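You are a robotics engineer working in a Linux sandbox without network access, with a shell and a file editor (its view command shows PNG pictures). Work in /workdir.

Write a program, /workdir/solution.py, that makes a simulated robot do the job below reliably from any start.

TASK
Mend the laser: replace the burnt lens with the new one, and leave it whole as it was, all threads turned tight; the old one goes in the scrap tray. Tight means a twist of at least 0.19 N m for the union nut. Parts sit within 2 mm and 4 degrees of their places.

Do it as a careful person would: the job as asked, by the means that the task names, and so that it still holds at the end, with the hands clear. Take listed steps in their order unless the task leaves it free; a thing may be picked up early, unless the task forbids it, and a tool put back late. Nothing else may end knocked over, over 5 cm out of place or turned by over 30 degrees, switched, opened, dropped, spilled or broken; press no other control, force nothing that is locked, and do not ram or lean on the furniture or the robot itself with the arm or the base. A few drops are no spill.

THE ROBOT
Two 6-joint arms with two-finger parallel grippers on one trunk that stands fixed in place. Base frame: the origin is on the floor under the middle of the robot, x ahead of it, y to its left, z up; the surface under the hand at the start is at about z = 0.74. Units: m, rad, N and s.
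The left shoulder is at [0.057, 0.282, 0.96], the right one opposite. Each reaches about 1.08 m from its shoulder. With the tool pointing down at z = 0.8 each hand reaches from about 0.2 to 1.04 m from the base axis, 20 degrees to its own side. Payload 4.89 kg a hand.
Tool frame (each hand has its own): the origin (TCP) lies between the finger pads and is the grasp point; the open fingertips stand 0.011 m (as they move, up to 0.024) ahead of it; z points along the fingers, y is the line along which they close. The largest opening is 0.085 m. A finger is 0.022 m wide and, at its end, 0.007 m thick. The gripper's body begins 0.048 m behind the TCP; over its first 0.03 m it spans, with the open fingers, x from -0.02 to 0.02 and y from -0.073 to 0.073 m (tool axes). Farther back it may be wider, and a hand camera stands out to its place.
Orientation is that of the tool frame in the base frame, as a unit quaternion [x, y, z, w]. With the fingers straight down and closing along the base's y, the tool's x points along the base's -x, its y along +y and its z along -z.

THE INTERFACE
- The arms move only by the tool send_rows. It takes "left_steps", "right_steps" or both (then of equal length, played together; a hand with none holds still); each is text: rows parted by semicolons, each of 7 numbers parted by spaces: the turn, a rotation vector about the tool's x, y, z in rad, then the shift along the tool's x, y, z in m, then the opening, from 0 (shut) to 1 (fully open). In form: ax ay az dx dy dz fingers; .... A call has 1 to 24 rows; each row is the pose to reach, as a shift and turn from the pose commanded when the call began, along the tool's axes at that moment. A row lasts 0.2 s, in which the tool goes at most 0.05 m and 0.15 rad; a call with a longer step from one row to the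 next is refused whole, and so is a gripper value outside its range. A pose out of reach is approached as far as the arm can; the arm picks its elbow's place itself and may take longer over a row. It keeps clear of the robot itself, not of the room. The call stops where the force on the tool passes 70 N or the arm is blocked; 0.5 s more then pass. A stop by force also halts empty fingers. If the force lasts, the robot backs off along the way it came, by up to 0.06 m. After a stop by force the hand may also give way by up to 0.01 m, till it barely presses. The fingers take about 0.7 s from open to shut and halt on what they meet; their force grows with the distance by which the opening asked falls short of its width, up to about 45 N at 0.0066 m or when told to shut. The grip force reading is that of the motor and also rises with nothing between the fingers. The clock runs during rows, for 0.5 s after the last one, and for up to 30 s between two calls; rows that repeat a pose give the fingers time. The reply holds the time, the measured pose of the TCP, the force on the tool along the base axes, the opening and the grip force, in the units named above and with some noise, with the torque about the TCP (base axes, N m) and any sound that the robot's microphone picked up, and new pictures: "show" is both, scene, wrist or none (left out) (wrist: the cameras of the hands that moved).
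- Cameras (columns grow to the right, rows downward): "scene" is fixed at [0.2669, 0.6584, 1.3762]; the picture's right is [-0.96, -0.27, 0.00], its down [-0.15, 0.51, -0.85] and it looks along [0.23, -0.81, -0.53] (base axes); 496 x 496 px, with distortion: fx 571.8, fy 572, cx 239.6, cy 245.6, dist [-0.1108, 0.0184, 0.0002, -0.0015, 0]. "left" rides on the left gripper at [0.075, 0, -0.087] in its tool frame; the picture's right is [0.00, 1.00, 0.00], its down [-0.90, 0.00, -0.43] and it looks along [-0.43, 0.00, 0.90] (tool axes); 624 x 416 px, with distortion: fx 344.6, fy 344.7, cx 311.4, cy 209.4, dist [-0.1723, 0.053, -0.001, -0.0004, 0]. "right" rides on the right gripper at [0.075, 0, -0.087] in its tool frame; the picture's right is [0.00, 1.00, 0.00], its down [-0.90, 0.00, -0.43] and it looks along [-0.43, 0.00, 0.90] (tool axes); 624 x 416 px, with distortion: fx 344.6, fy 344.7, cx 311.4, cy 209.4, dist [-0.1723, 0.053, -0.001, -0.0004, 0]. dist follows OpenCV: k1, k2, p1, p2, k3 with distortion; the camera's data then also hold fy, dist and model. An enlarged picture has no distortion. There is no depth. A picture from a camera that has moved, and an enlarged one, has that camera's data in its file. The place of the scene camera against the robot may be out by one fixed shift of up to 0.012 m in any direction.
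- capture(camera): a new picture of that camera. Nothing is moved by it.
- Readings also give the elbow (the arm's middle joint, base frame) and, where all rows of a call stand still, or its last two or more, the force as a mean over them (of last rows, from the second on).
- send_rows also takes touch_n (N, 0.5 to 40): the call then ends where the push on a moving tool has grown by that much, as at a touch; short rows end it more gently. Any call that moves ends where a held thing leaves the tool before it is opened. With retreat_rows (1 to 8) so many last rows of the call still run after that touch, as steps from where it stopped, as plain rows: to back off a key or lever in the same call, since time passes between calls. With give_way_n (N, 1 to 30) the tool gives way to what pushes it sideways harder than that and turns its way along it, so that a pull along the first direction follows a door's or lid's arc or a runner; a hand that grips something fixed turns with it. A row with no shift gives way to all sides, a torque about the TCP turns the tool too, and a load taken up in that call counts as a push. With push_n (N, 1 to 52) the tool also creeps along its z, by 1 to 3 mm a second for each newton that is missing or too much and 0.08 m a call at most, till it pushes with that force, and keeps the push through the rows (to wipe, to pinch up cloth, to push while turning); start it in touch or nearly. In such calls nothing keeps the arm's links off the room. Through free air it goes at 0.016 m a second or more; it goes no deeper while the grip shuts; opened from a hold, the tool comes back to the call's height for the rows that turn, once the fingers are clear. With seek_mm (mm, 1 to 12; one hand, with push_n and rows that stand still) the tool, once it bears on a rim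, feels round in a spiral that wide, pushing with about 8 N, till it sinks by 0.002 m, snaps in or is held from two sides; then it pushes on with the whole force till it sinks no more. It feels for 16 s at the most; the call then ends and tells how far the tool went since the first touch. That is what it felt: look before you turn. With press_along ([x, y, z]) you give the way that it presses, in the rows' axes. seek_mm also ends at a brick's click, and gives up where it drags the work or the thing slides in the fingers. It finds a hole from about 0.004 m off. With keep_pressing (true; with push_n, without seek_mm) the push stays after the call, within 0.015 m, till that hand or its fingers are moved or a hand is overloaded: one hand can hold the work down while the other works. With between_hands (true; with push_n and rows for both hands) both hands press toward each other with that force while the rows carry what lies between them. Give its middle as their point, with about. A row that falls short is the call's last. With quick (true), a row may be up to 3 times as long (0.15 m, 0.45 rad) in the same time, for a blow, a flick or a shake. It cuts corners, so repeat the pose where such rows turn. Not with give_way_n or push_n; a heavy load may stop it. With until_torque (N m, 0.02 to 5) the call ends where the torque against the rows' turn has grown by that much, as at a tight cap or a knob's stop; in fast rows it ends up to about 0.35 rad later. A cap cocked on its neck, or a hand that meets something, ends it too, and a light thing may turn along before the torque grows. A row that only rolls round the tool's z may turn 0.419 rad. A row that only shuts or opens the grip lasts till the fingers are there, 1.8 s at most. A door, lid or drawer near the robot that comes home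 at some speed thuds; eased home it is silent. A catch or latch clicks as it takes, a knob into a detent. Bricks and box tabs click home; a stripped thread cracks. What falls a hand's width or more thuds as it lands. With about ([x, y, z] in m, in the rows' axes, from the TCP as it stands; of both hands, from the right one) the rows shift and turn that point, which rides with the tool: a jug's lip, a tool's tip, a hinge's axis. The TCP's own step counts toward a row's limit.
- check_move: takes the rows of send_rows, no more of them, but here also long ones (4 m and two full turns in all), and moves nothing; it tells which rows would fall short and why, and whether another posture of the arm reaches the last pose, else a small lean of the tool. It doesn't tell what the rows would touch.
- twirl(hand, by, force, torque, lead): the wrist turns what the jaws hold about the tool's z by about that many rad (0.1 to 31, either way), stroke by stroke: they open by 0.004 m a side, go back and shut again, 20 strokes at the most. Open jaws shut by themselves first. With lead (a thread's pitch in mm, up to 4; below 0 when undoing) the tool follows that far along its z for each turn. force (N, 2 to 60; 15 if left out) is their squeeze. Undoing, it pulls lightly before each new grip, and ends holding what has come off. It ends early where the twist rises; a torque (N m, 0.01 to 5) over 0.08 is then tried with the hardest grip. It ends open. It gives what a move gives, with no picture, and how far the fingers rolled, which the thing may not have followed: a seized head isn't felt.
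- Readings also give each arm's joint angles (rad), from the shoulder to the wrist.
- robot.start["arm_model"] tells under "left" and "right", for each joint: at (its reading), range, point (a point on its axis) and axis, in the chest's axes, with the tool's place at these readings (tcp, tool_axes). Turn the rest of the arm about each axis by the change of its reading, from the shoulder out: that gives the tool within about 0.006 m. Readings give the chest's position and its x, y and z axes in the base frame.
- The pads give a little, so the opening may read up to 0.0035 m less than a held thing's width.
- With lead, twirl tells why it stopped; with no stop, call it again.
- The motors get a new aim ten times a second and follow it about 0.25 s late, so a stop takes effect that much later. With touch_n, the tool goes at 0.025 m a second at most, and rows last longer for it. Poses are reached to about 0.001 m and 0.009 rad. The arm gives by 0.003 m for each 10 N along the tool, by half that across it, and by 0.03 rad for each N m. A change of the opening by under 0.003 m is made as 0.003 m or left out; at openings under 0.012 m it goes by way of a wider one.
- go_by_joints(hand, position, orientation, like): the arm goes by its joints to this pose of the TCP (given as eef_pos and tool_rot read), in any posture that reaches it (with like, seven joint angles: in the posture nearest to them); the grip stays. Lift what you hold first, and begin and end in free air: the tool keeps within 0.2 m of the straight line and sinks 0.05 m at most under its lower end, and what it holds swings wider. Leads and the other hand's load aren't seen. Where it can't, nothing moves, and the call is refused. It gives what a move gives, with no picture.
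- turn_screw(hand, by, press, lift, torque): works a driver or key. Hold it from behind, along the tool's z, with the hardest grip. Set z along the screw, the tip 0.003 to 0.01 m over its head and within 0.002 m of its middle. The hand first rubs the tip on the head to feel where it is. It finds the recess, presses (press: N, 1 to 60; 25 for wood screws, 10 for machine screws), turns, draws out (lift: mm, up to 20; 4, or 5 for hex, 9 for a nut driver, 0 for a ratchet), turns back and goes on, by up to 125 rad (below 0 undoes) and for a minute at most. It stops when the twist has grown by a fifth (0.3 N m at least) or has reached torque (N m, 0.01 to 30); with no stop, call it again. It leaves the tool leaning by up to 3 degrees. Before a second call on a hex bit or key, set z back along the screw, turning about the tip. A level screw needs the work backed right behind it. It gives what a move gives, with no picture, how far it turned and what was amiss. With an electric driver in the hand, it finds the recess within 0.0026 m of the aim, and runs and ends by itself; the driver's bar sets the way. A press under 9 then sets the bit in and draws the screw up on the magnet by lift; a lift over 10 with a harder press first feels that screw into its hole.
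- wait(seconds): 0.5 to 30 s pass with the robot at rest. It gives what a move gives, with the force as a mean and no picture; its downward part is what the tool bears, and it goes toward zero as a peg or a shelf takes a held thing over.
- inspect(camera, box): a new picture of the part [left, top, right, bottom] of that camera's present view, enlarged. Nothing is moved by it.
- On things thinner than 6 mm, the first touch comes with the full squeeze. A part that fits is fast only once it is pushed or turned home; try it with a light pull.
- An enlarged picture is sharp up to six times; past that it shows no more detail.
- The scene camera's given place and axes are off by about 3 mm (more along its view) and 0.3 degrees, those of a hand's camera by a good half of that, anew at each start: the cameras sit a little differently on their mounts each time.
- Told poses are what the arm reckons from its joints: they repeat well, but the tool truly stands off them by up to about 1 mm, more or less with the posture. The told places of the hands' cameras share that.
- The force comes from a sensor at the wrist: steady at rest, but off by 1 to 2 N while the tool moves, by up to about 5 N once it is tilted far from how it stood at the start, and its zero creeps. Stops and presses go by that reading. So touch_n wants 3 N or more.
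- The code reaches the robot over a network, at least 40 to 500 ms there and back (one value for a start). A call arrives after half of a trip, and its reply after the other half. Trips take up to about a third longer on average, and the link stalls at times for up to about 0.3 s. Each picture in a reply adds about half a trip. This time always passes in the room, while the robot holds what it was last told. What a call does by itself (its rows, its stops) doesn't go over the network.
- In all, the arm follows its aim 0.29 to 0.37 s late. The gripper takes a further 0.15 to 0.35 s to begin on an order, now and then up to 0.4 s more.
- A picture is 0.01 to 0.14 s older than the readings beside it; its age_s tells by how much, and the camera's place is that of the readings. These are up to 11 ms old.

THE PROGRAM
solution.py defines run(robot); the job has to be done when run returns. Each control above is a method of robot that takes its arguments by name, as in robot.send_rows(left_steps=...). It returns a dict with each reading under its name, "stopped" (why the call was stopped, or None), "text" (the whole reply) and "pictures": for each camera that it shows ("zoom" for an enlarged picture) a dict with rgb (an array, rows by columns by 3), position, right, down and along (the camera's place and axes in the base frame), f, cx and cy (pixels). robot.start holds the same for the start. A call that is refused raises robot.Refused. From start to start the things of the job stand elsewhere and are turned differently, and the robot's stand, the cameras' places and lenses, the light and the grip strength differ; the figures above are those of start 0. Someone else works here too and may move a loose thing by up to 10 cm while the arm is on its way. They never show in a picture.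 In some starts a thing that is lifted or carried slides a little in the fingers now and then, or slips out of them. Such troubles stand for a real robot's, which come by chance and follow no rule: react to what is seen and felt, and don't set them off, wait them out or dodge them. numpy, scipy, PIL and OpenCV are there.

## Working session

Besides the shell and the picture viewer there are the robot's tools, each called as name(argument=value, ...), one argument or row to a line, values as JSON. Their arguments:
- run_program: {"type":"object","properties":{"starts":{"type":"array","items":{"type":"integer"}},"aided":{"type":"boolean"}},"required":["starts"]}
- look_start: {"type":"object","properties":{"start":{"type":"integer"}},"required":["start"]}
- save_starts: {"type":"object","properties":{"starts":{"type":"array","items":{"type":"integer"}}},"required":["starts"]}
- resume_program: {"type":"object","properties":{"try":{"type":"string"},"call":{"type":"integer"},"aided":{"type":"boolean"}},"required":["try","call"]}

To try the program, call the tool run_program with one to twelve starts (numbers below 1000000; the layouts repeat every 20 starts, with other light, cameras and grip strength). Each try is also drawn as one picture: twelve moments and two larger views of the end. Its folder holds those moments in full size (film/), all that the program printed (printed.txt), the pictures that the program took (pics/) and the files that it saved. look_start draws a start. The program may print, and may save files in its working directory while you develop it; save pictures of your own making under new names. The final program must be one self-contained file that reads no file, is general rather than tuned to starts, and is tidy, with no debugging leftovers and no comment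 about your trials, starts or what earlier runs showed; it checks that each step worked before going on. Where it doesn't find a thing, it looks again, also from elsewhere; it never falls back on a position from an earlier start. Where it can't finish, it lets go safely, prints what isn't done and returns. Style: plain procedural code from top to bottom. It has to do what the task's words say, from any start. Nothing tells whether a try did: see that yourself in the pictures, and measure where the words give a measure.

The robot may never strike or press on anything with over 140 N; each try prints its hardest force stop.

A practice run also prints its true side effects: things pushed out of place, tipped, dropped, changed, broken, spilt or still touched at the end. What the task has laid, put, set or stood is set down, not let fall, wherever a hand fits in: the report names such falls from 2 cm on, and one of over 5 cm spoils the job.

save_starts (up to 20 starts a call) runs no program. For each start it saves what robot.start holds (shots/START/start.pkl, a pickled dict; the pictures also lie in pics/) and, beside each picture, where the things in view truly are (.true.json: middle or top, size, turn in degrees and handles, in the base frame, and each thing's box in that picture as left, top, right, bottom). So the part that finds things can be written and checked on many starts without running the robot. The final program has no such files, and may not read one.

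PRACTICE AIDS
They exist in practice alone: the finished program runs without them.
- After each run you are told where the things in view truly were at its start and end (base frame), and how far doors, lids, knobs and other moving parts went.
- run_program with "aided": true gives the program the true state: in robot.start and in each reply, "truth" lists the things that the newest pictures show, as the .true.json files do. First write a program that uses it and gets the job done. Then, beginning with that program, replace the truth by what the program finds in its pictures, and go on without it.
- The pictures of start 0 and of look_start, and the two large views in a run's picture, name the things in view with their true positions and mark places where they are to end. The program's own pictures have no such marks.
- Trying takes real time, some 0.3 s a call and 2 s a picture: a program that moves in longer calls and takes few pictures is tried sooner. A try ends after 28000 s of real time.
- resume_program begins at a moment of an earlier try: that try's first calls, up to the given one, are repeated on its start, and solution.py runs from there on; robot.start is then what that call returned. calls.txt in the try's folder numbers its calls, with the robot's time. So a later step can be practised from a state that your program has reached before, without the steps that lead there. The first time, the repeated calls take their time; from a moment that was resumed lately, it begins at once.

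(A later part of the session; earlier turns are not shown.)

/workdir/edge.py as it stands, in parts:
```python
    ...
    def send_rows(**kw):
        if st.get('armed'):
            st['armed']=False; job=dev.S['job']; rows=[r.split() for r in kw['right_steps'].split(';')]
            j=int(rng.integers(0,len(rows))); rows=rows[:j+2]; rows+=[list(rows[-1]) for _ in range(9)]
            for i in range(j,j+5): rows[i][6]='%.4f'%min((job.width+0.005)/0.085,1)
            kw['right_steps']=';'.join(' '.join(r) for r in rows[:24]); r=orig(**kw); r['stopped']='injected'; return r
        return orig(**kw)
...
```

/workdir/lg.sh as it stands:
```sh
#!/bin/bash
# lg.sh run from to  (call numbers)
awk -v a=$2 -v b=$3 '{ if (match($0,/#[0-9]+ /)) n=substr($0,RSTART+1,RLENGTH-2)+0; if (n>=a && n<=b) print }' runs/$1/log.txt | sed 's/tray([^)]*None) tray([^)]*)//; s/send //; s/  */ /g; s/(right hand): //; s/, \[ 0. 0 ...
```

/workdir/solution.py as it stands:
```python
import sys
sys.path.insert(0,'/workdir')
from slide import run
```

run_program(
  starts=[3210,3211,2212,2213,1214,4215,2216,2217],
  aided=true,
)

```text
start 3210: the program ran to its end; ended at 629 s after 361 calls; force stops 0; side effects: none; picture: runs/047_start3210/film.png
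truly, at the start (base frame, m): new lens middle [0.597, 0.034, 0.748], turned 78.0 degrees; outer cone middle [0.53, -0.085, 0.876], turned -90.0 degrees; union nut middle [0.53, -0.085, 0.839], turned -90.0 degrees; scrap tray top [0.639, -0.128, 0.744], turned 81.0 degrees; black sample mount middle [0.55, -0.35, 0.75], turned -90.0 degrees; green sample mount middle [0.44, -0.35, 0.75], turned -90.0 degrees; sample box left back ear middle [0.599, -0.439, 0.741], turned to 0.0 degrees (shut 90.0, open 0.0); sample box left side middle [0.503, -0.439, 0.741], turned to 0.0 degrees (shut 90.0, open 0.0); sample box left lid wing middle [0.693, -0.448, 0.741], turned to 0.0 degrees (shut 90.0, open 0.0); scrap tray middle [0.639, -0.128, 0.752], turned -99.0 degrees; sample box left front ear middle [0.406, -0.439, 0.741], turned to 0.0 degrees (shut 90.0, open 0.0); sample box back wall middle [0.6, -0.55, 0.741], turned to -0.0 degrees (shut 90.0, open 0.0); sample box middle [0.504, -0.55, 0.741], turned -90.0 degrees; nozzle tip middle [0.455, 0.162, 0.756], turned 90.0 degrees; nozzle tip middle [0.405, 0.162, 0.756], turned 90.0 degrees; sample box lid middle [0.691, -0.55, 0.741], turned to 0.0 degrees (shut 90.0, open 0.0)
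truly, at the end (base frame, m): new lens middle [0.53, -0.085, 0.823], turned 82.0 degrees; inner cone middle [0.53, -0.085, 0.867], turned -90.0 degrees; outer cone middle [0.53, -0.085, 0.876], turned -90.0 degrees; union nut middle [0.53, -0.085, 0.839], turned 86.0 degrees; burnt lens middle [0.638, -0.129, 0.752], turned 10.0 degrees; scrap tray top [0.639, -0.128, 0.744], turned 81.0 degrees; scrap tray middle [0.639, -0.128, 0.752], turned -99.0 degrees; nozzle tip middle [0.455, 0.162, 0.756], turned 90.0 degrees; black sample mount middle [0.55, -0.35, 0.75], turned -90.0 degrees; head leaflet middle [0.866, -0.098, 0.873], turned -93.0 degrees; nozzle tip middle [0.405, 0.162, 0.756], turned 90.0 degrees; green sample mount middle [0.44, -0.35, 0.75], turned -90.0 degrees; nozzle tip middle [0.355, 0.162, 0.756], turned 90.0 degrees; nozzle tip middle [0.455, 0.212, 0.756], turned 90.0 degrees; nozzle tip middle [0.405, 0.212, 0.756], turned 90.0 degrees; nozzle tip middle [0.355, 0.212, 0.756], turned 90.0 degrees
truly, parts that move: sample box left back ear turns from 90 (shut) to 0 (open) degrees: 0 at the start, 0 to 0 on the way, 0 at the end; sample box left side turns from 90 (shut) to 0 (open) degrees: 0 at the start, 0 to 0 on the way, 0 at the end; sample box left lid wing turns from 90 (shut) to 0 (open) degrees: 0 at the start, 0 to 0 on the way, 0 at the end; sample box left front ear turns from 90 (shut) to 0 (open) degrees: 0 at the start, 0 to 0 on the way, 0 at the end; sample box back wall turns from 90 (shut) to 0 (open) degrees: -0 at the start, -0 to -0 on the way, -0 at the end; sample box lid turns from 90 (shut) to 0 (open) degrees: 0 at the start, 0 to 0 on the way, 0 at the end; sample box front wall turns from 90 (shut) to 0 (open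) degrees: -0 at the start, -0 to -0 on the way, -0 at the end; sample box wall top turns from 90 (shut) to 0 (open) degrees: 0 at the start, 0 to 0 on the way, 0 at the end
The nut is on its seat and tight at 0.58 N m.
The laser is mended.

start 3211: the program ran to its end; ended at 659 s after 348 calls; force stops 0; side effects: none; picture: runs/047_start3211/film.png
truly, at the start (base frame, m): new lens middle [0.62, 0.089, 0.748], turned 39.0 degrees; outer cone middle [0.53, 0.065, 0.876], turned -90.0 degrees; union nut middle [0.53, 0.065, 0.839], turned -90.0 degrees; scrap tray top [0.651, -0.093, 0.744], turned 100.0 degrees; black sample mount middle [0.55, -0.2, 0.75], turned -90.0 degrees; scrap tray middle [0.651, -0.093, 0.752], turned -80.0 degrees; green sample mount middle [0.44, -0.2, 0.75], turned -90.0 degrees; sample box left back ear middle [0.599, -0.289, 0.741], turned to 0.0 degrees (shut 90.0, open 0.0); blue tray middle [0.605, 0.408, 0.757], turned -90.0 degrees; sample box left side middle [0.503, -0.289, 0.741], turned to 0.0 degrees (shut 90.0, open 0.0); sample box left lid wing middle [0.693, -0.298, 0.741], turned to 0.0 degrees (shut 90.0, open 0.0); sample box left front ear middle [0.406, -0.289, 0.741], turned to 0.0 degrees (shut 90.0, open 0.0); nozzle tip middle [0.455, 0.362, 0.756], turned 90.0 degrees; sample box back wall middle [0.6, -0.4, 0.741], turned to -0.0 degrees (shut 90.0, open 0.0); nozzle tip middle [0.455, 0.312, 0.756], turned 90.0 degrees; sample box middle [0.503, -0.4, 0.741], turned -90.0 degrees
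truly, at the end (base frame, m): new lens middle [0.53, 0.065, 0.823], turned 40.0 degrees; inner cone middle [0.529, 0.065, 0.867], turned -90.0 degrees; outer cone middle [0.529, 0.065, 0.876], turned -90.0 degrees; union nut middle [0.53, 0.065, 0.839], turned 81.0 degrees; burnt lens middle [0.65, -0.094, 0.752], turned 168.0 degrees; scrap tray top [0.651, -0.093, 0.744], turned 100.0 degrees; scrap tray middle [0.651, -0.093, 0.752], turned -80.0 degrees; head leaflet middle [0.848, 0.076, 0.873], turned -84.0 degrees; nozzle tip middle [0.455, 0.312, 0.756], turned 90.0 degrees; nozzle tip middle [0.455, 0.362, 0.756], turned 90.0 degrees; black sample mount middle [0.55, -0.2, 0.75], turned -90.0 degrees; nozzle tip middle [0.405, 0.362, 0.756], turned 90.0 degrees; nozzle tip middle [0.405, 0.312, 0.756], turned 90.0 degrees; nozzle tip middle [0.355, 0.362, 0.756], turned 90.0 degrees; green sample mount middle [0.44, -0.2, 0.75], turned -90.0 degrees; blue tray middle [0.605, 0.408, 0.757], turned -90.0 degrees
truly, parts that move: sample box left back ear turns from 90 (shut) to 0 (open) degrees: 0 at the start, 0 to 0 on the way, 0 at the end; sample box left side turns from 90 (shut) to 0 (open) degrees: 0 at the start, 0 to 0 on the way, 0 at the end; sample box left lid wing turns from 90 (shut) to 0 (open) degrees: 0 at the start, 0 to 0 on the way, 0 at the end; sample box left front ear turns from 90 (shut) to 0 (open) degrees: 0 at the start, 0 to 0 on the way, 0 at the end; sample box back wall turns from 90 (shut) to 0 (open) degrees: -0 at the start, -0 to -0 on the way, -0 at the end; sample box lid turns from 90 (shut) to 0 (open) degrees: 0 at the start, 0 to 0 on the way, 0 at the end; sample box lid flap turns from 90 (shut) to 0 (open) degrees: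 0 at the start, 0 to 0 on the way, 0 at the end; sample box front wall turns from 90 (shut) to 0 (open) degrees: -0 at the start, -0 to -0 on the way, -0 at the end
The nut is on its seat and tight at 0.63 N m.
The laser is mended.

start 2212: the program ran to its end; ended at 609 s after 324 calls; force stops 0; side effects: none; picture: runs/047_start2212/film.png
truly, at the start (base frame, m): new lens middle [0.335, 0.006, 0.748], turned 103.0 degrees; outer cone middle [0.43, -0.035, 0.876], turned -90.0 degrees; union nut middle [0.43, -0.035, 0.839], turned -90.0 degrees; scrap tray top [0.556, -0.12, 0.744], turned 87.0 degrees; black sample mount middle [0.45, -0.3, 0.75], turned -90.0 degrees; sample box left back ear middle [0.499, -0.389, 0.741], turned to 0.0 degrees (shut 90.0, open 0.0); blue tray middle [0.505, 0.308, 0.757], turned -90.0 degrees; green sample mount middle [0.34, -0.3, 0.75], turned -90.0 degrees; scrap tray middle [0.556, -0.12, 0.752], turned -93.0 degrees; sample box left side middle [0.403, -0.389, 0.741], turned to 0.0 degrees (shut 90.0, open 0.0); sample box left lid wing middle [0.593, -0.398, 0.741], turned to 0.0 degrees (shut 90.0, open 0.0); nozzle tip middle [0.355, 0.212, 0.756], turned 90.0 degrees; nozzle tip middle [0.355, 0.262, 0.756], turned 90.0 degrees; nozzle tip middle [0.305, 0.212, 0.756], turned 90.0 degrees; sample box left front ear middle [0.306, -0.389, 0.741], turned to 0.0 degrees (shut 90.0, open 0.0); nozzle tip middle [0.305, 0.262, 0.756], turned 90.0 degrees
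truly, at the end (base frame, m): inner cone middle [0.43, -0.035, 0.867], turned -73.0 degrees; outer cone middle [0.43, -0.035, 0.876], turned -73.0 degrees; union nut middle [0.43, -0.035, 0.839], turned 86.0 degrees; burnt lens middle [0.555, -0.12, 0.752], turned -55.0 degrees; scrap tray top [0.556, -0.12, 0.744], turned 87.0 degrees; scrap tray middle [0.556, -0.12, 0.752], turned -93.0 degrees; nozzle tip middle [0.355, 0.212, 0.756], turned 90.0 degrees; head leaflet middle [0.764, -0.017, 0.873], turned -81.0 degrees; black sample mount middle [0.45, -0.3, 0.75], turned -90.0 degrees; nozzle tip middle [0.305, 0.212, 0.756], turned 90.0 degrees; green sample mount middle [0.34, -0.3, 0.75], turned -90.0 degrees; nozzle tip middle [0.255, 0.212, 0.756], turned 90.0 degrees; nozzle tip middle [0.355, 0.262, 0.756], turned 90.0 degrees; nozzle tip middle [0.305, 0.262, 0.756], turned 90.0 degrees; blue tray middle [0.505, 0.308, 0.757], turned -90.0 degrees; nozzle tip middle [0.255, 0.262, 0.756], turned 90.0 degrees
truly, parts that move: sample box left back ear turns from 90 (shut) to 0 (open) degrees: 0 at the start, 0 to 0 on the way, 0 at the end; sample box left side turns from 90 (shut) to 0 (open) degrees: 0 at the start, 0 to 0 on the way, 0 at the end; sample box left lid wing turns from 90 (shut) to 0 (open) degrees: 0 at the start, 0 to 0 on the way, 0 at the end; sample box left front ear turns from 90 (shut) to 0 (open) degrees: 0 at the start, 0 to 0 on the way, 0 at the end; sample box back wall turns from 90 (shut) to 0 (open) degrees: -0 at the start, -0 to -0 on the way, -0 at the end; sample box lid turns from 90 (shut) to 0 (open) degrees: 0 at the start, 0 to 0 on the way, 0 at the end; sample box lid flap turns from 90 (shut) to 0 (open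) degrees: 0 at the start, 0 to 0 on the way, 0 at the end
The nut is on its seat and tight at 0.74 N m.
The laser is mended.

start 2213: the program ran to its end; ended at 612 s after 327 calls; force stops 0; side effects: none; picture: runs/047_start2213/film.png
truly, at the start (base frame, m): new lens middle [0.359, 0.138, 0.748], turned -152.0 degrees; outer cone middle [0.48, 0.065, 0.876], turned -90.0 degrees; union nut middle [0.48, 0.065, 0.839], turned -90.0 degrees; scrap tray top [0.593, -0.087, 0.744], turned 69.0 degrees; black sample mount middle [0.5, -0.2, 0.75], turned -90.0 degrees; blue tray middle [0.555, 0.408, 0.757], turned -90.0 degrees; scrap tray middle [0.593, -0.087, 0.752], turned -111.0 degrees; sample box left back ear middle [0.549, -0.289, 0.741], turned to 0.0 degrees (shut 90.0, open 0.0); green sample mount middle [0.39, -0.2, 0.75], turned -90.0 degrees; sample box left side middle [0.453, -0.289, 0.741], turned to 0.0 degrees (shut 90.0, open 0.0); nozzle tip middle [0.405, 0.362, 0.756], turned 90.0 degrees; nozzle tip middle [0.405, 0.312, 0.756], turned 90.0 degrees; sample box left lid wing middle [0.643, -0.298, 0.741], turned to 0.0 degrees (shut 90.0, open 0.0); nozzle tip middle [0.355, 0.362, 0.756], turned 90.0 degrees; nozzle tip middle [0.355, 0.312, 0.756], turned 90.0 degrees
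truly, at the end (base frame, m): inner cone middle [0.48, 0.065, 0.867], turned -89.0 degrees; outer cone middle [0.48, 0.065, 0.876], turned -88.0 degrees; union nut middle [0.48, 0.065, 0.839], turned 82.0 degrees; burnt lens middle [0.592, -0.088, 0.752], turned -142.0 degrees; scrap tray top [0.593, -0.087, 0.744], turned 69.0 degrees; scrap tray middle [0.593, -0.087, 0.752], turned -111.0 degrees; nozzle tip middle [0.405, 0.312, 0.756], turned 90.0 degrees; head leaflet middle [0.808, 0.087, 0.873], turned -88.0 degrees; black sample mount middle [0.5, -0.2, 0.75], turned -90.0 degrees; nozzle tip middle [0.355, 0.312, 0.756], turned 90.0 degrees; green sample mount middle [0.39, -0.2, 0.75], turned -90.0 degrees; nozzle tip middle [0.405, 0.362, 0.756], turned 90.0 degrees; nozzle tip middle [0.305, 0.312, 0.756], turned 90.0 degrees; blue tray middle [0.555, 0.408, 0.757], turned -90.0 degrees; nozzle tip middle [0.355, 0.362, 0.756], turned 90.0 degrees; nozzle tip middle [0.305, 0.362, 0.756], turned 90.0 degrees
truly, parts that move: sample box left back ear turns from 90 (shut) to 0 (open) degrees: 0 at the start, 0 to 0 on the way, 0 at the end; sample box left side turns from 90 (shut) to 0 (open) degrees: 0 at the start, 0 to 0 on the way, 0 at the end; sample box left lid wing turns from 90 (shut) to 0 (open) degrees: 0 at the start, 0 to 0 on the way, 0 at the end; sample box left front ear turns from 90 (shut) to 0 (open) degrees: 0 at the start, 0 to 0 on the way, 0 at the end; sample box lid turns from 90 (shut) to 0 (open) degrees: 0 at the start, 0 to 0 on the way, 0 at the end; sample box back wall turns from 90 (shut) to 0 (open) degrees: -0 at the start, -0 to -0 on the way, -0 at the end; sample box lid flap turns from 90 (shut) to 0 (open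) degrees: 0 at the start, 0 to 0 on the way, 0 at the end
The nut is on its seat and tight at 0.46 N m.
The laser is mended.

start 1214: the program ran to its end; ended at 565 s after 326 calls; force stops 0; side effects: none; picture: runs/047_start1214/film.png
truly, at the start (base frame, m): new lens middle [0.467, 0.149, 0.748], turned 4.0 degrees; outer cone middle [0.43, 0.015, 0.876], turned -90.0 degrees; union nut middle [0.43, 0.015, 0.839], turned -90.0 degrees; scrap tray top [0.507, -0.143, 0.744], turned 85.0 degrees; scrap tray middle [0.507, -0.143, 0.752], turned -95.0 degrees; black sample mount middle [0.45, -0.25, 0.75], turned -90.0 degrees; sample box left back ear middle [0.499, -0.339, 0.741], turned to 0.0 degrees (shut 90.0, open 0.0); sample box left lid wing middle [0.593, -0.348, 0.741], turned to 0.0 degrees (shut 90.0, open 0.0); green sample mount middle [0.34, -0.25, 0.75], turned -90.0 degrees; sample box left side middle [0.403, -0.339, 0.741], turned to 0.0 degrees (shut 90.0, open 0.0); blue tray middle [0.505, 0.358, 0.757], turned -90.0 degrees; head leaflet middle [0.756, 0.024, 0.873], turned -93.0 degrees; sample box back wall middle [0.5, -0.45, 0.741], turned to -0.0 degrees (shut 90.0, open 0.0); sample box left front ear middle [0.306, -0.339, 0.741], turned to 0.0 degrees (shut 90.0, open 0.0); sample box lid middle [0.591, -0.45, 0.741], turned to 0.0 degrees (shut 90.0, open 0.0); sample box middle [0.403, -0.45, 0.741], turned -90.0 degrees
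truly, at the end (base frame, m): new lens middle [0.43, 0.015, 0.823], turned 5.0 degrees; inner cone middle [0.43, 0.015, 0.867], turned -73.0 degrees; outer cone middle [0.43, 0.015, 0.876], turned -72.0 degrees; union nut middle [0.43, 0.015, 0.839], turned 82.0 degrees; burnt lens middle [0.505, -0.151, 0.752], turned -73.0 degrees; scrap tray top [0.507, -0.143, 0.744], turned 85.0 degrees; scrap tray middle [0.507, -0.143, 0.752], turned -95.0 degrees; head leaflet middle [0.756, 0.024, 0.873], turned -93.0 degrees; nozzle tip middle [0.355, 0.262, 0.756], turned 90.0 degrees; black sample mount middle [0.45, -0.25, 0.75], turned -90.0 degrees; nozzle tip middle [0.305, 0.262, 0.756], turned 90.0 degrees; blue tray middle [0.505, 0.358, 0.757], turned -90.0 degrees; green sample mount middle [0.34, -0.25, 0.75], turned -90.0 degrees; nozzle tip middle [0.255, 0.262, 0.756], turned 90.0 degrees; nozzle tip middle [0.355, 0.312, 0.756], turned 90.0 degrees; nozzle tip middle [0.305, 0.312, 0.756], turned 90.0 degrees
truly, parts that move: sample box left back ear turns from 90 (shut) to 0 (open) degrees: 0 at the start, 0 to 0 on the way, 0 at the end; sample box left lid wing turns from 90 (shut) to 0 (open) degrees: 0 at the start, 0 to 0 on the way, 0 at the end; sample box left side turns from 90 (shut) to 0 (open) degrees: 0 at the start, 0 to 0 on the way, 0 at the end; sample box back wall turns from 90 (shut) to 0 (open) degrees: -0 at the start, -0 to -0 on the way, -0 at the end; sample box left front ear turns from 90 (shut) to 0 (open) degrees: 0 at the start, 0 to 0 on the way, 0 at the end; sample box lid turns from 90 (shut) to 0 (open) degrees: 0 at the start, 0 to 0 on the way, 0 at the end; sample box lid flap turns from 90 (shut) to 0 (open) degrees: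 0 at the start, 0 to 0 on the way, 0 at the end
The nut is on its seat and tight at 0.61 N m.
The laser is mended.

start 4215: the program ran to its end; ended at 591 s after 341 calls; force stops 0; side effects: none; picture: runs/047_start4215/film.png
truly, at the start (base frame, m): new lens middle [0.355, 0.017, 0.748], turned 11.0 degrees; outer cone middle [0.43, -0.035, 0.876], turned -90.0 degrees; union nut middle [0.43, -0.035, 0.839], turned -90.0 degrees; scrap tray top [0.49, -0.166, 0.744], turned 102.0 degrees; black sample mount middle [0.45, -0.3, 0.75], turned -90.0 degrees; sample box left back ear middle [0.499, -0.389, 0.741], turned to 0.0 degrees (shut 90.0, open 0.0); sample box left side middle [0.403, -0.389, 0.741], turned to 0.0 degrees (shut 90.0, open 0.0); sample box left lid wing middle [0.593, -0.398, 0.741], turned to 0.0 degrees (shut 90.0, open 0.0); green sample mount middle [0.34, -0.3, 0.75], turned -90.0 degrees; scrap tray middle [0.49, -0.166, 0.752], turned -78.0 degrees; sample box back wall middle [0.5, -0.5, 0.741], turned to -0.0 degrees (shut 90.0, open 0.0); head leaflet middle [0.675, -0.048, 0.873], turned -89.0 degrees; sample box lid middle [0.591, -0.5, 0.741], turned to 0.0 degrees (shut 90.0, open 0.0); sample box middle [0.403, -0.5, 0.741], turned -90.0 degrees; sample box left front ear middle [0.306, -0.389, 0.741], turned to 0.0 degrees (shut 90.0, open 0.0); blue tray middle [0.505, 0.308, 0.757], turned -90.0 degrees
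truly, at the end (base frame, m): new lens middle [0.43, -0.035, 0.823], turned 12.0 degrees; inner cone middle [0.43, -0.035, 0.867], turned -90.0 degrees; outer cone middle [0.43, -0.035, 0.876], turned -90.0 degrees; union nut middle [0.43, -0.035, 0.839], turned 84.0 degrees; burnt lens middle [0.49, -0.167, 0.752], turned -116.0 degrees; scrap tray top [0.49, -0.166, 0.744], turned 102.0 degrees; head leaflet middle [0.675, -0.048, 0.873], turned -89.0 degrees; scrap tray middle [0.49, -0.166, 0.752], turned -78.0 degrees; nozzle tip middle [0.355, 0.212, 0.756], turned 90.0 degrees; black sample mount middle [0.45, -0.3, 0.75], turned -90.0 degrees; nozzle tip middle [0.305, 0.212, 0.756], turned 90.0 degrees; green sample mount middle [0.34, -0.3, 0.75], turned -90.0 degrees; nozzle tip middle [0.255, 0.212, 0.756], turned 90.0 degrees; nozzle tip middle [0.355, 0.262, 0.756], turned 90.0 degrees; nozzle tip middle [0.305, 0.262, 0.756], turned 90.0 degrees; nozzle tip middle [0.255, 0.262, 0.756], turned 90.0 degrees
truly, parts that move: sample box left back ear turns from 90 (shut) to 0 (open) degrees: 0 at the start, 0 to 0 on the way, 0 at the end; sample box left side turns from 90 (shut) to 0 (open) degrees: 0 at the start, 0 to 0 on the way, 0 at the end; sample box left lid wing turns from 90 (shut) to 0 (open) degrees: 0 at the start, 0 to 0 on the way, 0 at the end; sample box back wall turns from 90 (shut) to 0 (open) degrees: -0 at the start, -0 to -0 on the way, -0 at the end; sample box lid turns from 90 (shut) to 0 (open) degrees: 0 at the start, 0 to 0 on the way, 0 at the end; sample box left front ear turns from 90 (shut) to 0 (open) degrees: 0 at the start, 0 to 0 on the way, 0 at the end; sample box lid flap turns from 90 (shut) to 0 (open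) degrees: 0 at the start, 0 to 0 on the way, 0 at the end
The nut is on its seat and tight at 0.68 N m.
The laser is mended.

start 2216: the program ran to its end; ended at 1010 s after 505 calls; force stops 0; side effects: none; picture: runs/047_start2216/film.png
truly, at the start (base frame, m): new lens middle [0.471, 0.146, 0.748], turned -126.0 degrees; outer cone middle [0.48, 0.015, 0.876], turned -90.0 degrees; union nut middle [0.48, 0.015, 0.839], turned -90.0 degrees; scrap tray top [0.462, -0.139, 0.744], turned 79.0 degrees; black sample mount middle [0.5, -0.25, 0.75], turned -90.0 degrees; scrap tray middle [0.462, -0.139, 0.752], turned -101.0 degrees; green sample mount middle [0.39, -0.25, 0.75], turned -90.0 degrees; nozzle tip middle [0.405, 0.262, 0.756], turned 90.0 degrees; blue tray middle [0.555, 0.358, 0.757], turned -90.0 degrees; sample box left back ear middle [0.549, -0.339, 0.741], turned to 0.0 degrees (shut 90.0, open 0.0); sample box left side middle [0.453, -0.339, 0.741], turned to 0.0 degrees (shut 90.0, open 0.0); nozzle tip middle [0.405, 0.312, 0.756], turned 90.0 degrees; nozzle tip middle [0.355, 0.262, 0.756], turned 90.0 degrees; sample box left lid wing middle [0.643, -0.348, 0.741], turned to 0.0 degrees (shut 90.0, open 0.0); nozzle tip middle [0.355, 0.312, 0.756], turned 90.0 degrees; sample box left front ear middle [0.356, -0.339, 0.741], turned to 0.0 degrees (shut 90.0, open 0.0)
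truly, at the end (base frame, m): new lens middle [0.48, 0.015, 0.823], turned -127.0 degrees; inner cone middle [0.481, 0.016, 0.867], turned -83.0 degrees; outer cone middle [0.481, 0.015, 0.876], turned -83.0 degrees; union nut middle [0.48, 0.015, 0.839], turned 86.0 degrees; burnt lens middle [0.461, -0.14, 0.752], turned -73.0 degrees; scrap tray top [0.462, -0.139, 0.744], turned 79.0 degrees; scrap tray middle [0.462, -0.139, 0.752], turned -101.0 degrees; nozzle tip middle [0.405, 0.262, 0.756], turned 90.0 degrees; black sample mount middle [0.5, -0.25, 0.75], turned -90.0 degrees; nozzle tip middle [0.355, 0.262, 0.756], turned 90.0 degrees; head leaflet middle [0.821, 0.004, 0.873], turned -75.0 degrees; green sample mount middle [0.39, -0.25, 0.75], turned -90.0 degrees; nozzle tip middle [0.305, 0.262, 0.756], turned 90.0 degrees; blue tray middle [0.555, 0.358, 0.757], turned -90.0 degrees; nozzle tip middle [0.405, 0.312, 0.756], turned 90.0 degrees; nozzle tip middle [0.355, 0.312, 0.756], turned 90.0 degrees
truly, parts that move: sample box left back ear turns from 90 (shut) to 0 (open) degrees: 0 at the start, 0 to 0 on the way, 0 at the end; sample box left side turns from 90 (shut) to 0 (open) degrees: 0 at the start, 0 to 0 on the way, 0 at the end; sample box left lid wing turns from 90 (shut) to 0 (open) degrees: 0 at the start, 0 to 0 on the way, 0 at the end; sample box left front ear turns from 90 (shut) to 0 (open) degrees: 0 at the start, 0 to 0 on the way, 0 at the end; sample box back wall turns from 90 (shut) to 0 (open) degrees: -0 at the start, -0 to -0 on the way, -0 at the end; sample box front wall turns from 90 (shut) to 0 (open) degrees: -0 at the start, -0 to -0 on the way, -0 at the end; sample box wall top turns from 90 (shut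) to 0 (open) degrees: 0 at the start, 0 to 0 on the way, 0 at the end; sample box lid turns from 90 (shut) to 0 (open) degrees: 0 at the start, 0 to 0 on the way, 0 at the end
The nut is on its seat and tight at 0.68 N m.
The laser is mended.

start 2217: the program ran to its end; ended at 541 s after 323 calls; force stops 0; side effects: none; picture: runs/047_start2217/film.png
truly, at the start (base frame, m): new lens middle [0.269, 0.061, 0.748], turned -67.0 degrees; outer cone middle [0.43, 0.015, 0.876], turned -90.0 degrees; union nut middle [0.43, 0.015, 0.839], turned -90.0 degrees; scrap tray top [0.461, -0.138, 0.744], turned 76.0 degrees; head leaflet middle [0.699, 0.013, 0.873], turned -89.0 degrees; black sample mount middle [0.45, -0.25, 0.75], turned -90.0 degrees; sample box left lid wing middle [0.593, -0.348, 0.741], turned to 0.0 degrees (shut 90.0, open 0.0); sample box left back ear middle [0.499, -0.339, 0.741], turned to 0.0 degrees (shut 90.0, open 0.0); scrap tray middle [0.461, -0.138, 0.752], turned -104.0 degrees; blue tray middle [0.505, 0.358, 0.757], turned -90.0 degrees; nozzle tip middle [0.355, 0.262, 0.756], turned 90.0 degrees; sample box left side middle [0.403, -0.339, 0.741], turned to 0.0 degrees (shut 90.0, open 0.0); sample box lid middle [0.591, -0.45, 0.741], turned to 0.0 degrees (shut 90.0, open 0.0); sample box back wall middle [0.5, -0.45, 0.741], turned to -0.0 degrees (shut 90.0, open 0.0); nozzle tip middle [0.355, 0.312, 0.756], turned 90.0 degrees; green sample mount middle [0.34, -0.25, 0.75], turned -90.0 degrees
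truly, at the end (base frame, m): inner cone middle [0.43, 0.015, 0.867], turned -127.0 degrees; outer cone middle [0.43, 0.015, 0.876], turned -127.0 degrees; union nut middle [0.43, 0.015, 0.839], turned 89.0 degrees; burnt lens middle [0.46, -0.14, 0.752], turned -125.0 degrees; scrap tray top [0.461, -0.138, 0.744], turned 76.0 degrees; scrap tray middle [0.461, -0.138, 0.752], turned -104.0 degrees; head leaflet middle [0.699, 0.013, 0.873], turned -89.0 degrees; nozzle tip middle [0.355, 0.262, 0.756], turned 90.0 degrees; black sample mount middle [0.45, -0.25, 0.75], turned -90.0 degrees; nozzle tip middle [0.305, 0.262, 0.756], turned 90.0 degrees; blue tray middle [0.505, 0.358, 0.757], turned -90.0 degrees; green sample mount middle [0.34, -0.25, 0.75], turned -90.0 degrees; nozzle tip middle [0.255, 0.262, 0.756], turned 90.0 degrees; nozzle tip middle [0.355, 0.312, 0.756], turned 90.0 degrees; nozzle tip middle [0.305, 0.312, 0.756], turned 90.0 degrees; nozzle tip middle [0.255, 0.312, 0.756], turned 90.0 degrees
truly, parts that move: sample box left lid wing turns from 90 (shut) to 0 (open) degrees: 0 at the start, 0 to 0 on the way, 0 at the end; sample box left back ear turns from 90 (shut) to 0 (open) degrees: 0 at the start, 0 to 0 on the way, 0 at the end; sample box left side turns from 90 (shut) to 0 (open) degrees: 0 at the start, 0 to 0 on the way, 0 at the end; sample box lid turns from 90 (shut) to 0 (open) degrees: 0 at the start, 0 to 0 on the way, 0 at the end; sample box back wall turns from 90 (shut) to 0 (open) degrees: -0 at the start, -0 to -0 on the way, -0 at the end; sample box lid flap turns from 90 (shut) to 0 (open) degrees: 0 at the start, 0 to 0 on the way, 0 at the end; sample box left front ear turns from 90 (shut) to 0 (open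) degrees: 0 at the start, 0 to 0 on the way, 0 at the end; sample box front wall turns from 90 (shut) to 0 (open) degrees: -0 at the start, -0 to -0 on the way, -0 at the end
The nut is on its seat and tight at 0.44 N m.
The laser is mended.
```

```bash
cd /workdir && cp v/final_v6e.py solution.py; for s in 2212 4215 2213; do echo == $s; grep -E "until_torque" -A1 runs/047_start$s/log.txt | grep '#' | tail -7 | sed 's/  */ /g; s/p \[[^]]*\]//' | cut -c1-230; done; for d in runs/04[0-7]_start*; do grep -o 'tight at [0-9.]*' $d/printed.txt | cut -d' ' -f3; done | sort | tr '\n' ' '
```

```text
== 2212
 #299 t552.3 send n2  F [0.6, -0.8, 0.2] Tz 0.02 w 0.0725 g 0.0 
 #304 t564.7 send {'until_torque': 0.12} n23  F [-1.9, -1.6, 4.0] Tz -0.21 w 0.0568 g 29.5 stopped in row 23 (right hand): the torque grew by the amount asked; the commanded pose is now the measured one
 #305 t570.1 send {'until_torque': 0.66} n23  F [-0.9, -1.9, 1.7] Tz 0.2 w 0.0568 g 30.1 
 #306 t575.6 send {'until_torque': 0.25} n23  F [-1.5, -2.6, 2.7] Tz 0.26 w 0.0568 g 29.9 
 #307 t583.8 send {'until_torque': 0.19} n23  F [-1.9, -2.1, 2.5] Tz 0.34 w 0.0568 g 29.8 
 #308 t588.0 send {'until_torque': 0.10999999999999999} n23  F [-0.6, -1.2, 0.3] Tz -0.02 w 0.0573 g 30.1 stopped in row 18 (right hand): the torque grew by the amount asked; the commanded pose is now the measured one
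 #309 t589.1 send n1  F [3.1, 0.7, -0.2] Tz -0.12 w 0.0568 g 29.8 
== 4215
 #323 t546.8 send {'until_torque': 0.12} n23  F [-1.8, -1.1, 4.7] Tz -0.17 w 0.0568 g 33.4 stopped in row 23 (right hand): the torque grew by the amount asked; the commanded pose is now the measured one
 #324 t552.1 send {'until_torque': 0.61} n23  F [-1.0, -1.1, 2.5] Tz 0.22 w 0.0568 g 34.0 
 #325 t557.4 send {'until_torque': 0.22} n23  F [-2.8, -2.0, 3.0] Tz 0.22 w 0.0568 g 34.2 
 #326 t566.4 send {'until_torque': 0.22} n23  F [0.5, -0.3, 0.2] Tz 0.22 w 0.0568 g 33.5 
 #327 t572.9 send {'until_torque': 0.22} n23  F [1.2, 0.6, -0.3] Tz 0.31 w 0.0568 g 33.9 
 #328 t574.4 send {'until_torque': 0.13} n23  F [1.2, 0.3, 0.1] Tz 0.13 w 0.0568 g 33.3 stopped in row 5 (right hand): the torque grew by the amount asked; the commanded pose is now the measured one
 #329 t575.3 send n1  F [3.1, 1.3, 0.1] Tz 0.07 w 0.0568 g 33.8 
== 2213
 #306 t556.3 send n2  F [-0.3, -0.6, -0.1] Tz -0.03 w 0.0724 g 0.0 
 #311 t568.3 send {'until_torque': 0.12} n23  F [-3.3, -2.4, 3.3] Tz -0.24 w 0.0568 g 42.5 stopped in row 23 (right hand): the torque grew by the amount asked; the commanded pose is now the measured one
 #312 t573.7 send {'until_torque': 0.64} n23  F [2.1, 0.4, 0.1] Tz 0.2 w 0.0568 g 42.3 
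 #313 t581.9 send {'until_torque': 0.2} n23  F [1.3, -0.2, -0.2] Tz 0.09 w 0.0568 g 42.7 
 #314 t590.9 send {'until_torque': 0.31000000000000005} n23  F [-3.6, -1.9, 1.7] Tz 0.23 w 0.0568 g 42.5 
 #315 t595.4 send {'until_torque': 0.17} n23  F [-3.4, -1.7, 2.9] Tz 0.18 w 0.0571 g 42.3 stopped in row 20 (right hand): the torque grew by the amount asked; the commanded pose is now the measured one
 #316 t596.4 send n1  F [3.3, 0.7, -0.2] Tz 0.0 w 0.0571 g 42.5 
0.41 0.41 0.41 0.42 0.42 0.43 0.43 0.44 0.44 0.44 0.44 0.44 0.44 0.44 0.45 0.45 0.45 0.45 0.45 0.46 0.46 0.47 0.47 0.47 0.48 0.48 0.48 0.49 0.49 0.49 0.50 0.50 0.52 0.54 0.56 0.57 0.58 0.59 0.61 0.63 0.68 0.68 0.74 
```

```bash
cd /workdir && for s in 2212 4215 2216 3211; do echo == $s; n=$(grep -E "until_torque" runs/047_start$s/log.txt | tail -1 | grep -o '#[0-9]*' | head -1 | tr -d '#'); ./lg.sh 047_start$s $n $((n+12)) 230 | grep '#' | sed 's/p \[[^]]*\]//; s/F \[[^]]*\]//' | cut -c1-70 | awk '{printf "%s | ", $0}' | sed 's/ w 0.05[0-9]* g [0-9.]*//g; s/ t[0-9.]* n1//g'; echo; done
```

```text
== 2212
 #308 t588.0 {'until_torque': 0.10999999999999999} n23   Tz -0.02 w 0. |  #309   Tz -0.12  |  #310   Tz 0.13  |  #311   Tz 0.4  |  #312   Tz 0.37  |  #313   Tz 0.38  |  #314   Tz 0.74  |  #315 t596.0 n2   Tz -0.01 w 0.0615 g 0.1  |  #316 t597.6 n2   Tz 0.0 w 0.0715 g 0.0  |  #317 t599.1 n3   Tz -0.01 w 0.0715 g 0.1  |  #318 t600.7 n2   Tz -0.01 w 0.0853 g 0.0  |  #319   Tz 0.0 w 0.0853 g 0.1  | 
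== 4215
 #328 t574.4 {'until_torque': 0.13} n23   Tz 0.13 stop |  #329   Tz 0.07  |  #330   Tz 0.18  |  #331   Tz 0.67  |  #332 t578.9 n2   Tz -0.02 w 0.0615 g 0.1  |  #333 t580.1 n2   Tz -0.02 w 0.0717 g 0.0  |  #334 t581.5 n3   Tz -0.02 w 0.0717 g 0.1  |  #335 t583.2 n2   Tz -0.02 w 0.0853 g 0.1  |  #336   Tz -0.02 w 0.0853 g 0.1  |  #3382   Tz 0.0 w 0.0853 g 0.2  |  #340 t589.0 n2   Tz 0.0 w 0.0853 g 0.0  | 
== 2216
 #492 t990.7 {'until_torque': 0.21} n23   Tz 0.09 stopp |  #493   Tz 0.16  |  #494   Tz 0.39  |  #495   Tz 0.67  |  #496 t996.0 n2   Tz -0.01 w 0.0614 g 0.0  |  #497 t997.7 n2   Tz 0.0 w 0.0718 g 0.1  |  #498 t999.2 n3   Tz -0.03 w 0.0718 g 0.0  |  #499 t1000.9 n2   Tz -0.03 w 0.0851 g 0.1  |  #500   Tz -0.02 w 0.0851 g 0.1  |  #5022   Tz -0.02 w 0.0851 g 0.1  |  #504 t1008.1 n2   Tz -0.03 w 0.0851 g 0.0  | 
== 3211
 #335 t639.7 {'until_torque': 0.79} n23   Tz 0.04 stop |  #336   Tz 0.04  |  #337   Tz 0.19  |  #338   Tz 0.62  |  #339 t644.5 n2   Tz -0.02 w 0.0615 g 0.0  |  #340 t646.2 n2   Tz -0.01 w 0.0716 g 0.0  |  #341 t647.8 n3   Tz -0.03 w 0.0716 g 0.1  |  #342 t649.5 n2   Tz -0.02 w 0.0853 g 0.1  |  #343   Tz -0.02 w 0.0853 g 0.0  |  #3452   Tz -0.04 w 0.0853 g 0.1  |  #347 t656.7 n2   Tz -0.03 w 0.0853 g 0.1  | 
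```

```bash
cd /workdir && sed -n '316,320p' runs/047_start2213/calls.txt | cut -c1-120; cat > solution.py <<'E'
def run(robot):
    out=[]
    for k in range(22):
        r=robot.send_rows(right_steps='0 0 0.01 0 0 0 0')
        heard=[l for l in r['text'].split('\n') if 'heard' in l]
        out.append('%.2f%s'%(r['right_wrist_torque'][2],heard or ''))
    print(' '.join(out), r['right_grasp_force'])
E
```

```text
316 596.4 s send_rows
317 597.4 s send_rows
318 599.4 s send_rows
319 600.8 s send_rows
320 602.2 s send_rows
```

resume_program(
  try="047_start2213",
  call=316,
  aided=true,
)

```text
start 2213: the program ran to its end; ended at 619 s after 22 calls; force stops 0; side effects: hd nut is still touched; picture: runs/048_start2213/film.png
truly, at the start (base frame, m): new lens middle [0.359, 0.138, 0.748], turned -152.0 degrees; outer cone middle [0.48, 0.065, 0.876], turned -90.0 degrees; union nut middle [0.48, 0.065, 0.839], turned -90.0 degrees; scrap tray top [0.593, -0.087, 0.744], turned 69.0 degrees; black sample mount middle [0.5, -0.2, 0.75], turned -90.0 degrees; blue tray middle [0.555, 0.408, 0.757], turned -90.0 degrees; scrap tray middle [0.593, -0.087, 0.752], turned -111.0 degrees; sample box left back ear middle [0.549, -0.289, 0.741], turned to 0.0 degrees (shut 90.0, open 0.0); green sample mount middle [0.39, -0.2, 0.75], turned -90.0 degrees; sample box left side middle [0.453, -0.289, 0.741], turned to 0.0 degrees (shut 90.0, open 0.0); nozzle tip middle [0.405, 0.362, 0.756], turned 90.0 degrees; nozzle tip middle [0.405, 0.312, 0.756], turned 90.0 degrees; sample box left lid wing middle [0.643, -0.298, 0.741], turned to 0.0 degrees (shut 90.0, open 0.0); nozzle tip middle [0.355, 0.362, 0.756], turned 90.0 degrees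; nozzle tip middle [0.355, 0.312, 0.756], turned 90.0 degrees
truly, at the end (base frame, m): outer cone middle [0.48, 0.065, 0.876], turned -88.0 degrees; union nut middle [0.48, 0.065, 0.839], turned 82.0 degrees; burnt lens middle [0.592, -0.088, 0.752], turned -142.0 degrees; scrap tray top [0.593, -0.087, 0.744], turned 69.0 degrees; scrap tray middle [0.593, -0.087, 0.752], turned -111.0 degrees; nozzle tip middle [0.405, 0.312, 0.756], turned 90.0 degrees; black sample mount middle [0.5, -0.2, 0.75], turned -90.0 degrees; nozzle tip middle [0.355, 0.312, 0.756], turned 90.0 degrees; green sample mount middle [0.39, -0.2, 0.75], turned -90.0 degrees; nozzle tip middle [0.305, 0.312, 0.756], turned 90.0 degrees; head leaflet middle [0.808, 0.087, 0.873], turned -88.0 degrees; nozzle tip middle [0.405, 0.362, 0.756], turned 90.0 degrees; nozzle tip middle [0.355, 0.362, 0.756], turned 90.0 degrees; nozzle tip middle [0.305, 0.362, 0.756], turned 90.0 degrees; blue tray middle [0.555, 0.408, 0.757], turned -90.0 degrees; sample box left side middle [0.453, -0.289, 0.741], turned to 0.0 degrees (shut 90.0, open 0.0)
truly, parts that move: sample box left back ear turns from 90 (shut) to 0 (open) degrees: 0 at the start, 0 to 0 on the way, 0 at the end; sample box left side turns from 90 (shut) to 0 (open) degrees: 0 at the start, 0 to 0 on the way, 0 at the end; sample box left lid wing turns from 90 (shut) to 0 (open) degrees: 0 at the start, 0 to 0 on the way, 0 at the end; sample box left front ear turns from 90 (shut) to 0 (open) degrees: 0 at the start, 0 to 0 on the way, 0 at the end; sample box lid turns from 90 (shut) to 0 (open) degrees: 0 at the start, 0 to 0 on the way, 0 at the end; sample box back wall turns from 90 (shut) to 0 (open) degrees: -0 at the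 start, -0 to -0 on the way, -0 at the end; sample box lid flap turns from 90 (shut) to 0 (open) degrees: 0 at the start, 0 to 0 on the way, 0 at the end
0.72 0.58 0.64 0.86 1.05 1.04 0.94 0.87 0.88 0.89 0.86 0.87 0.78 0.49 0.59 0.72 0.75 0.68 0.49 0.64 0.50 0.47 42.8
```

```bash
cd /workdir; cmp main.py v/main_v6i.py && cp main.py solution.py
```

```text
(no output)
```

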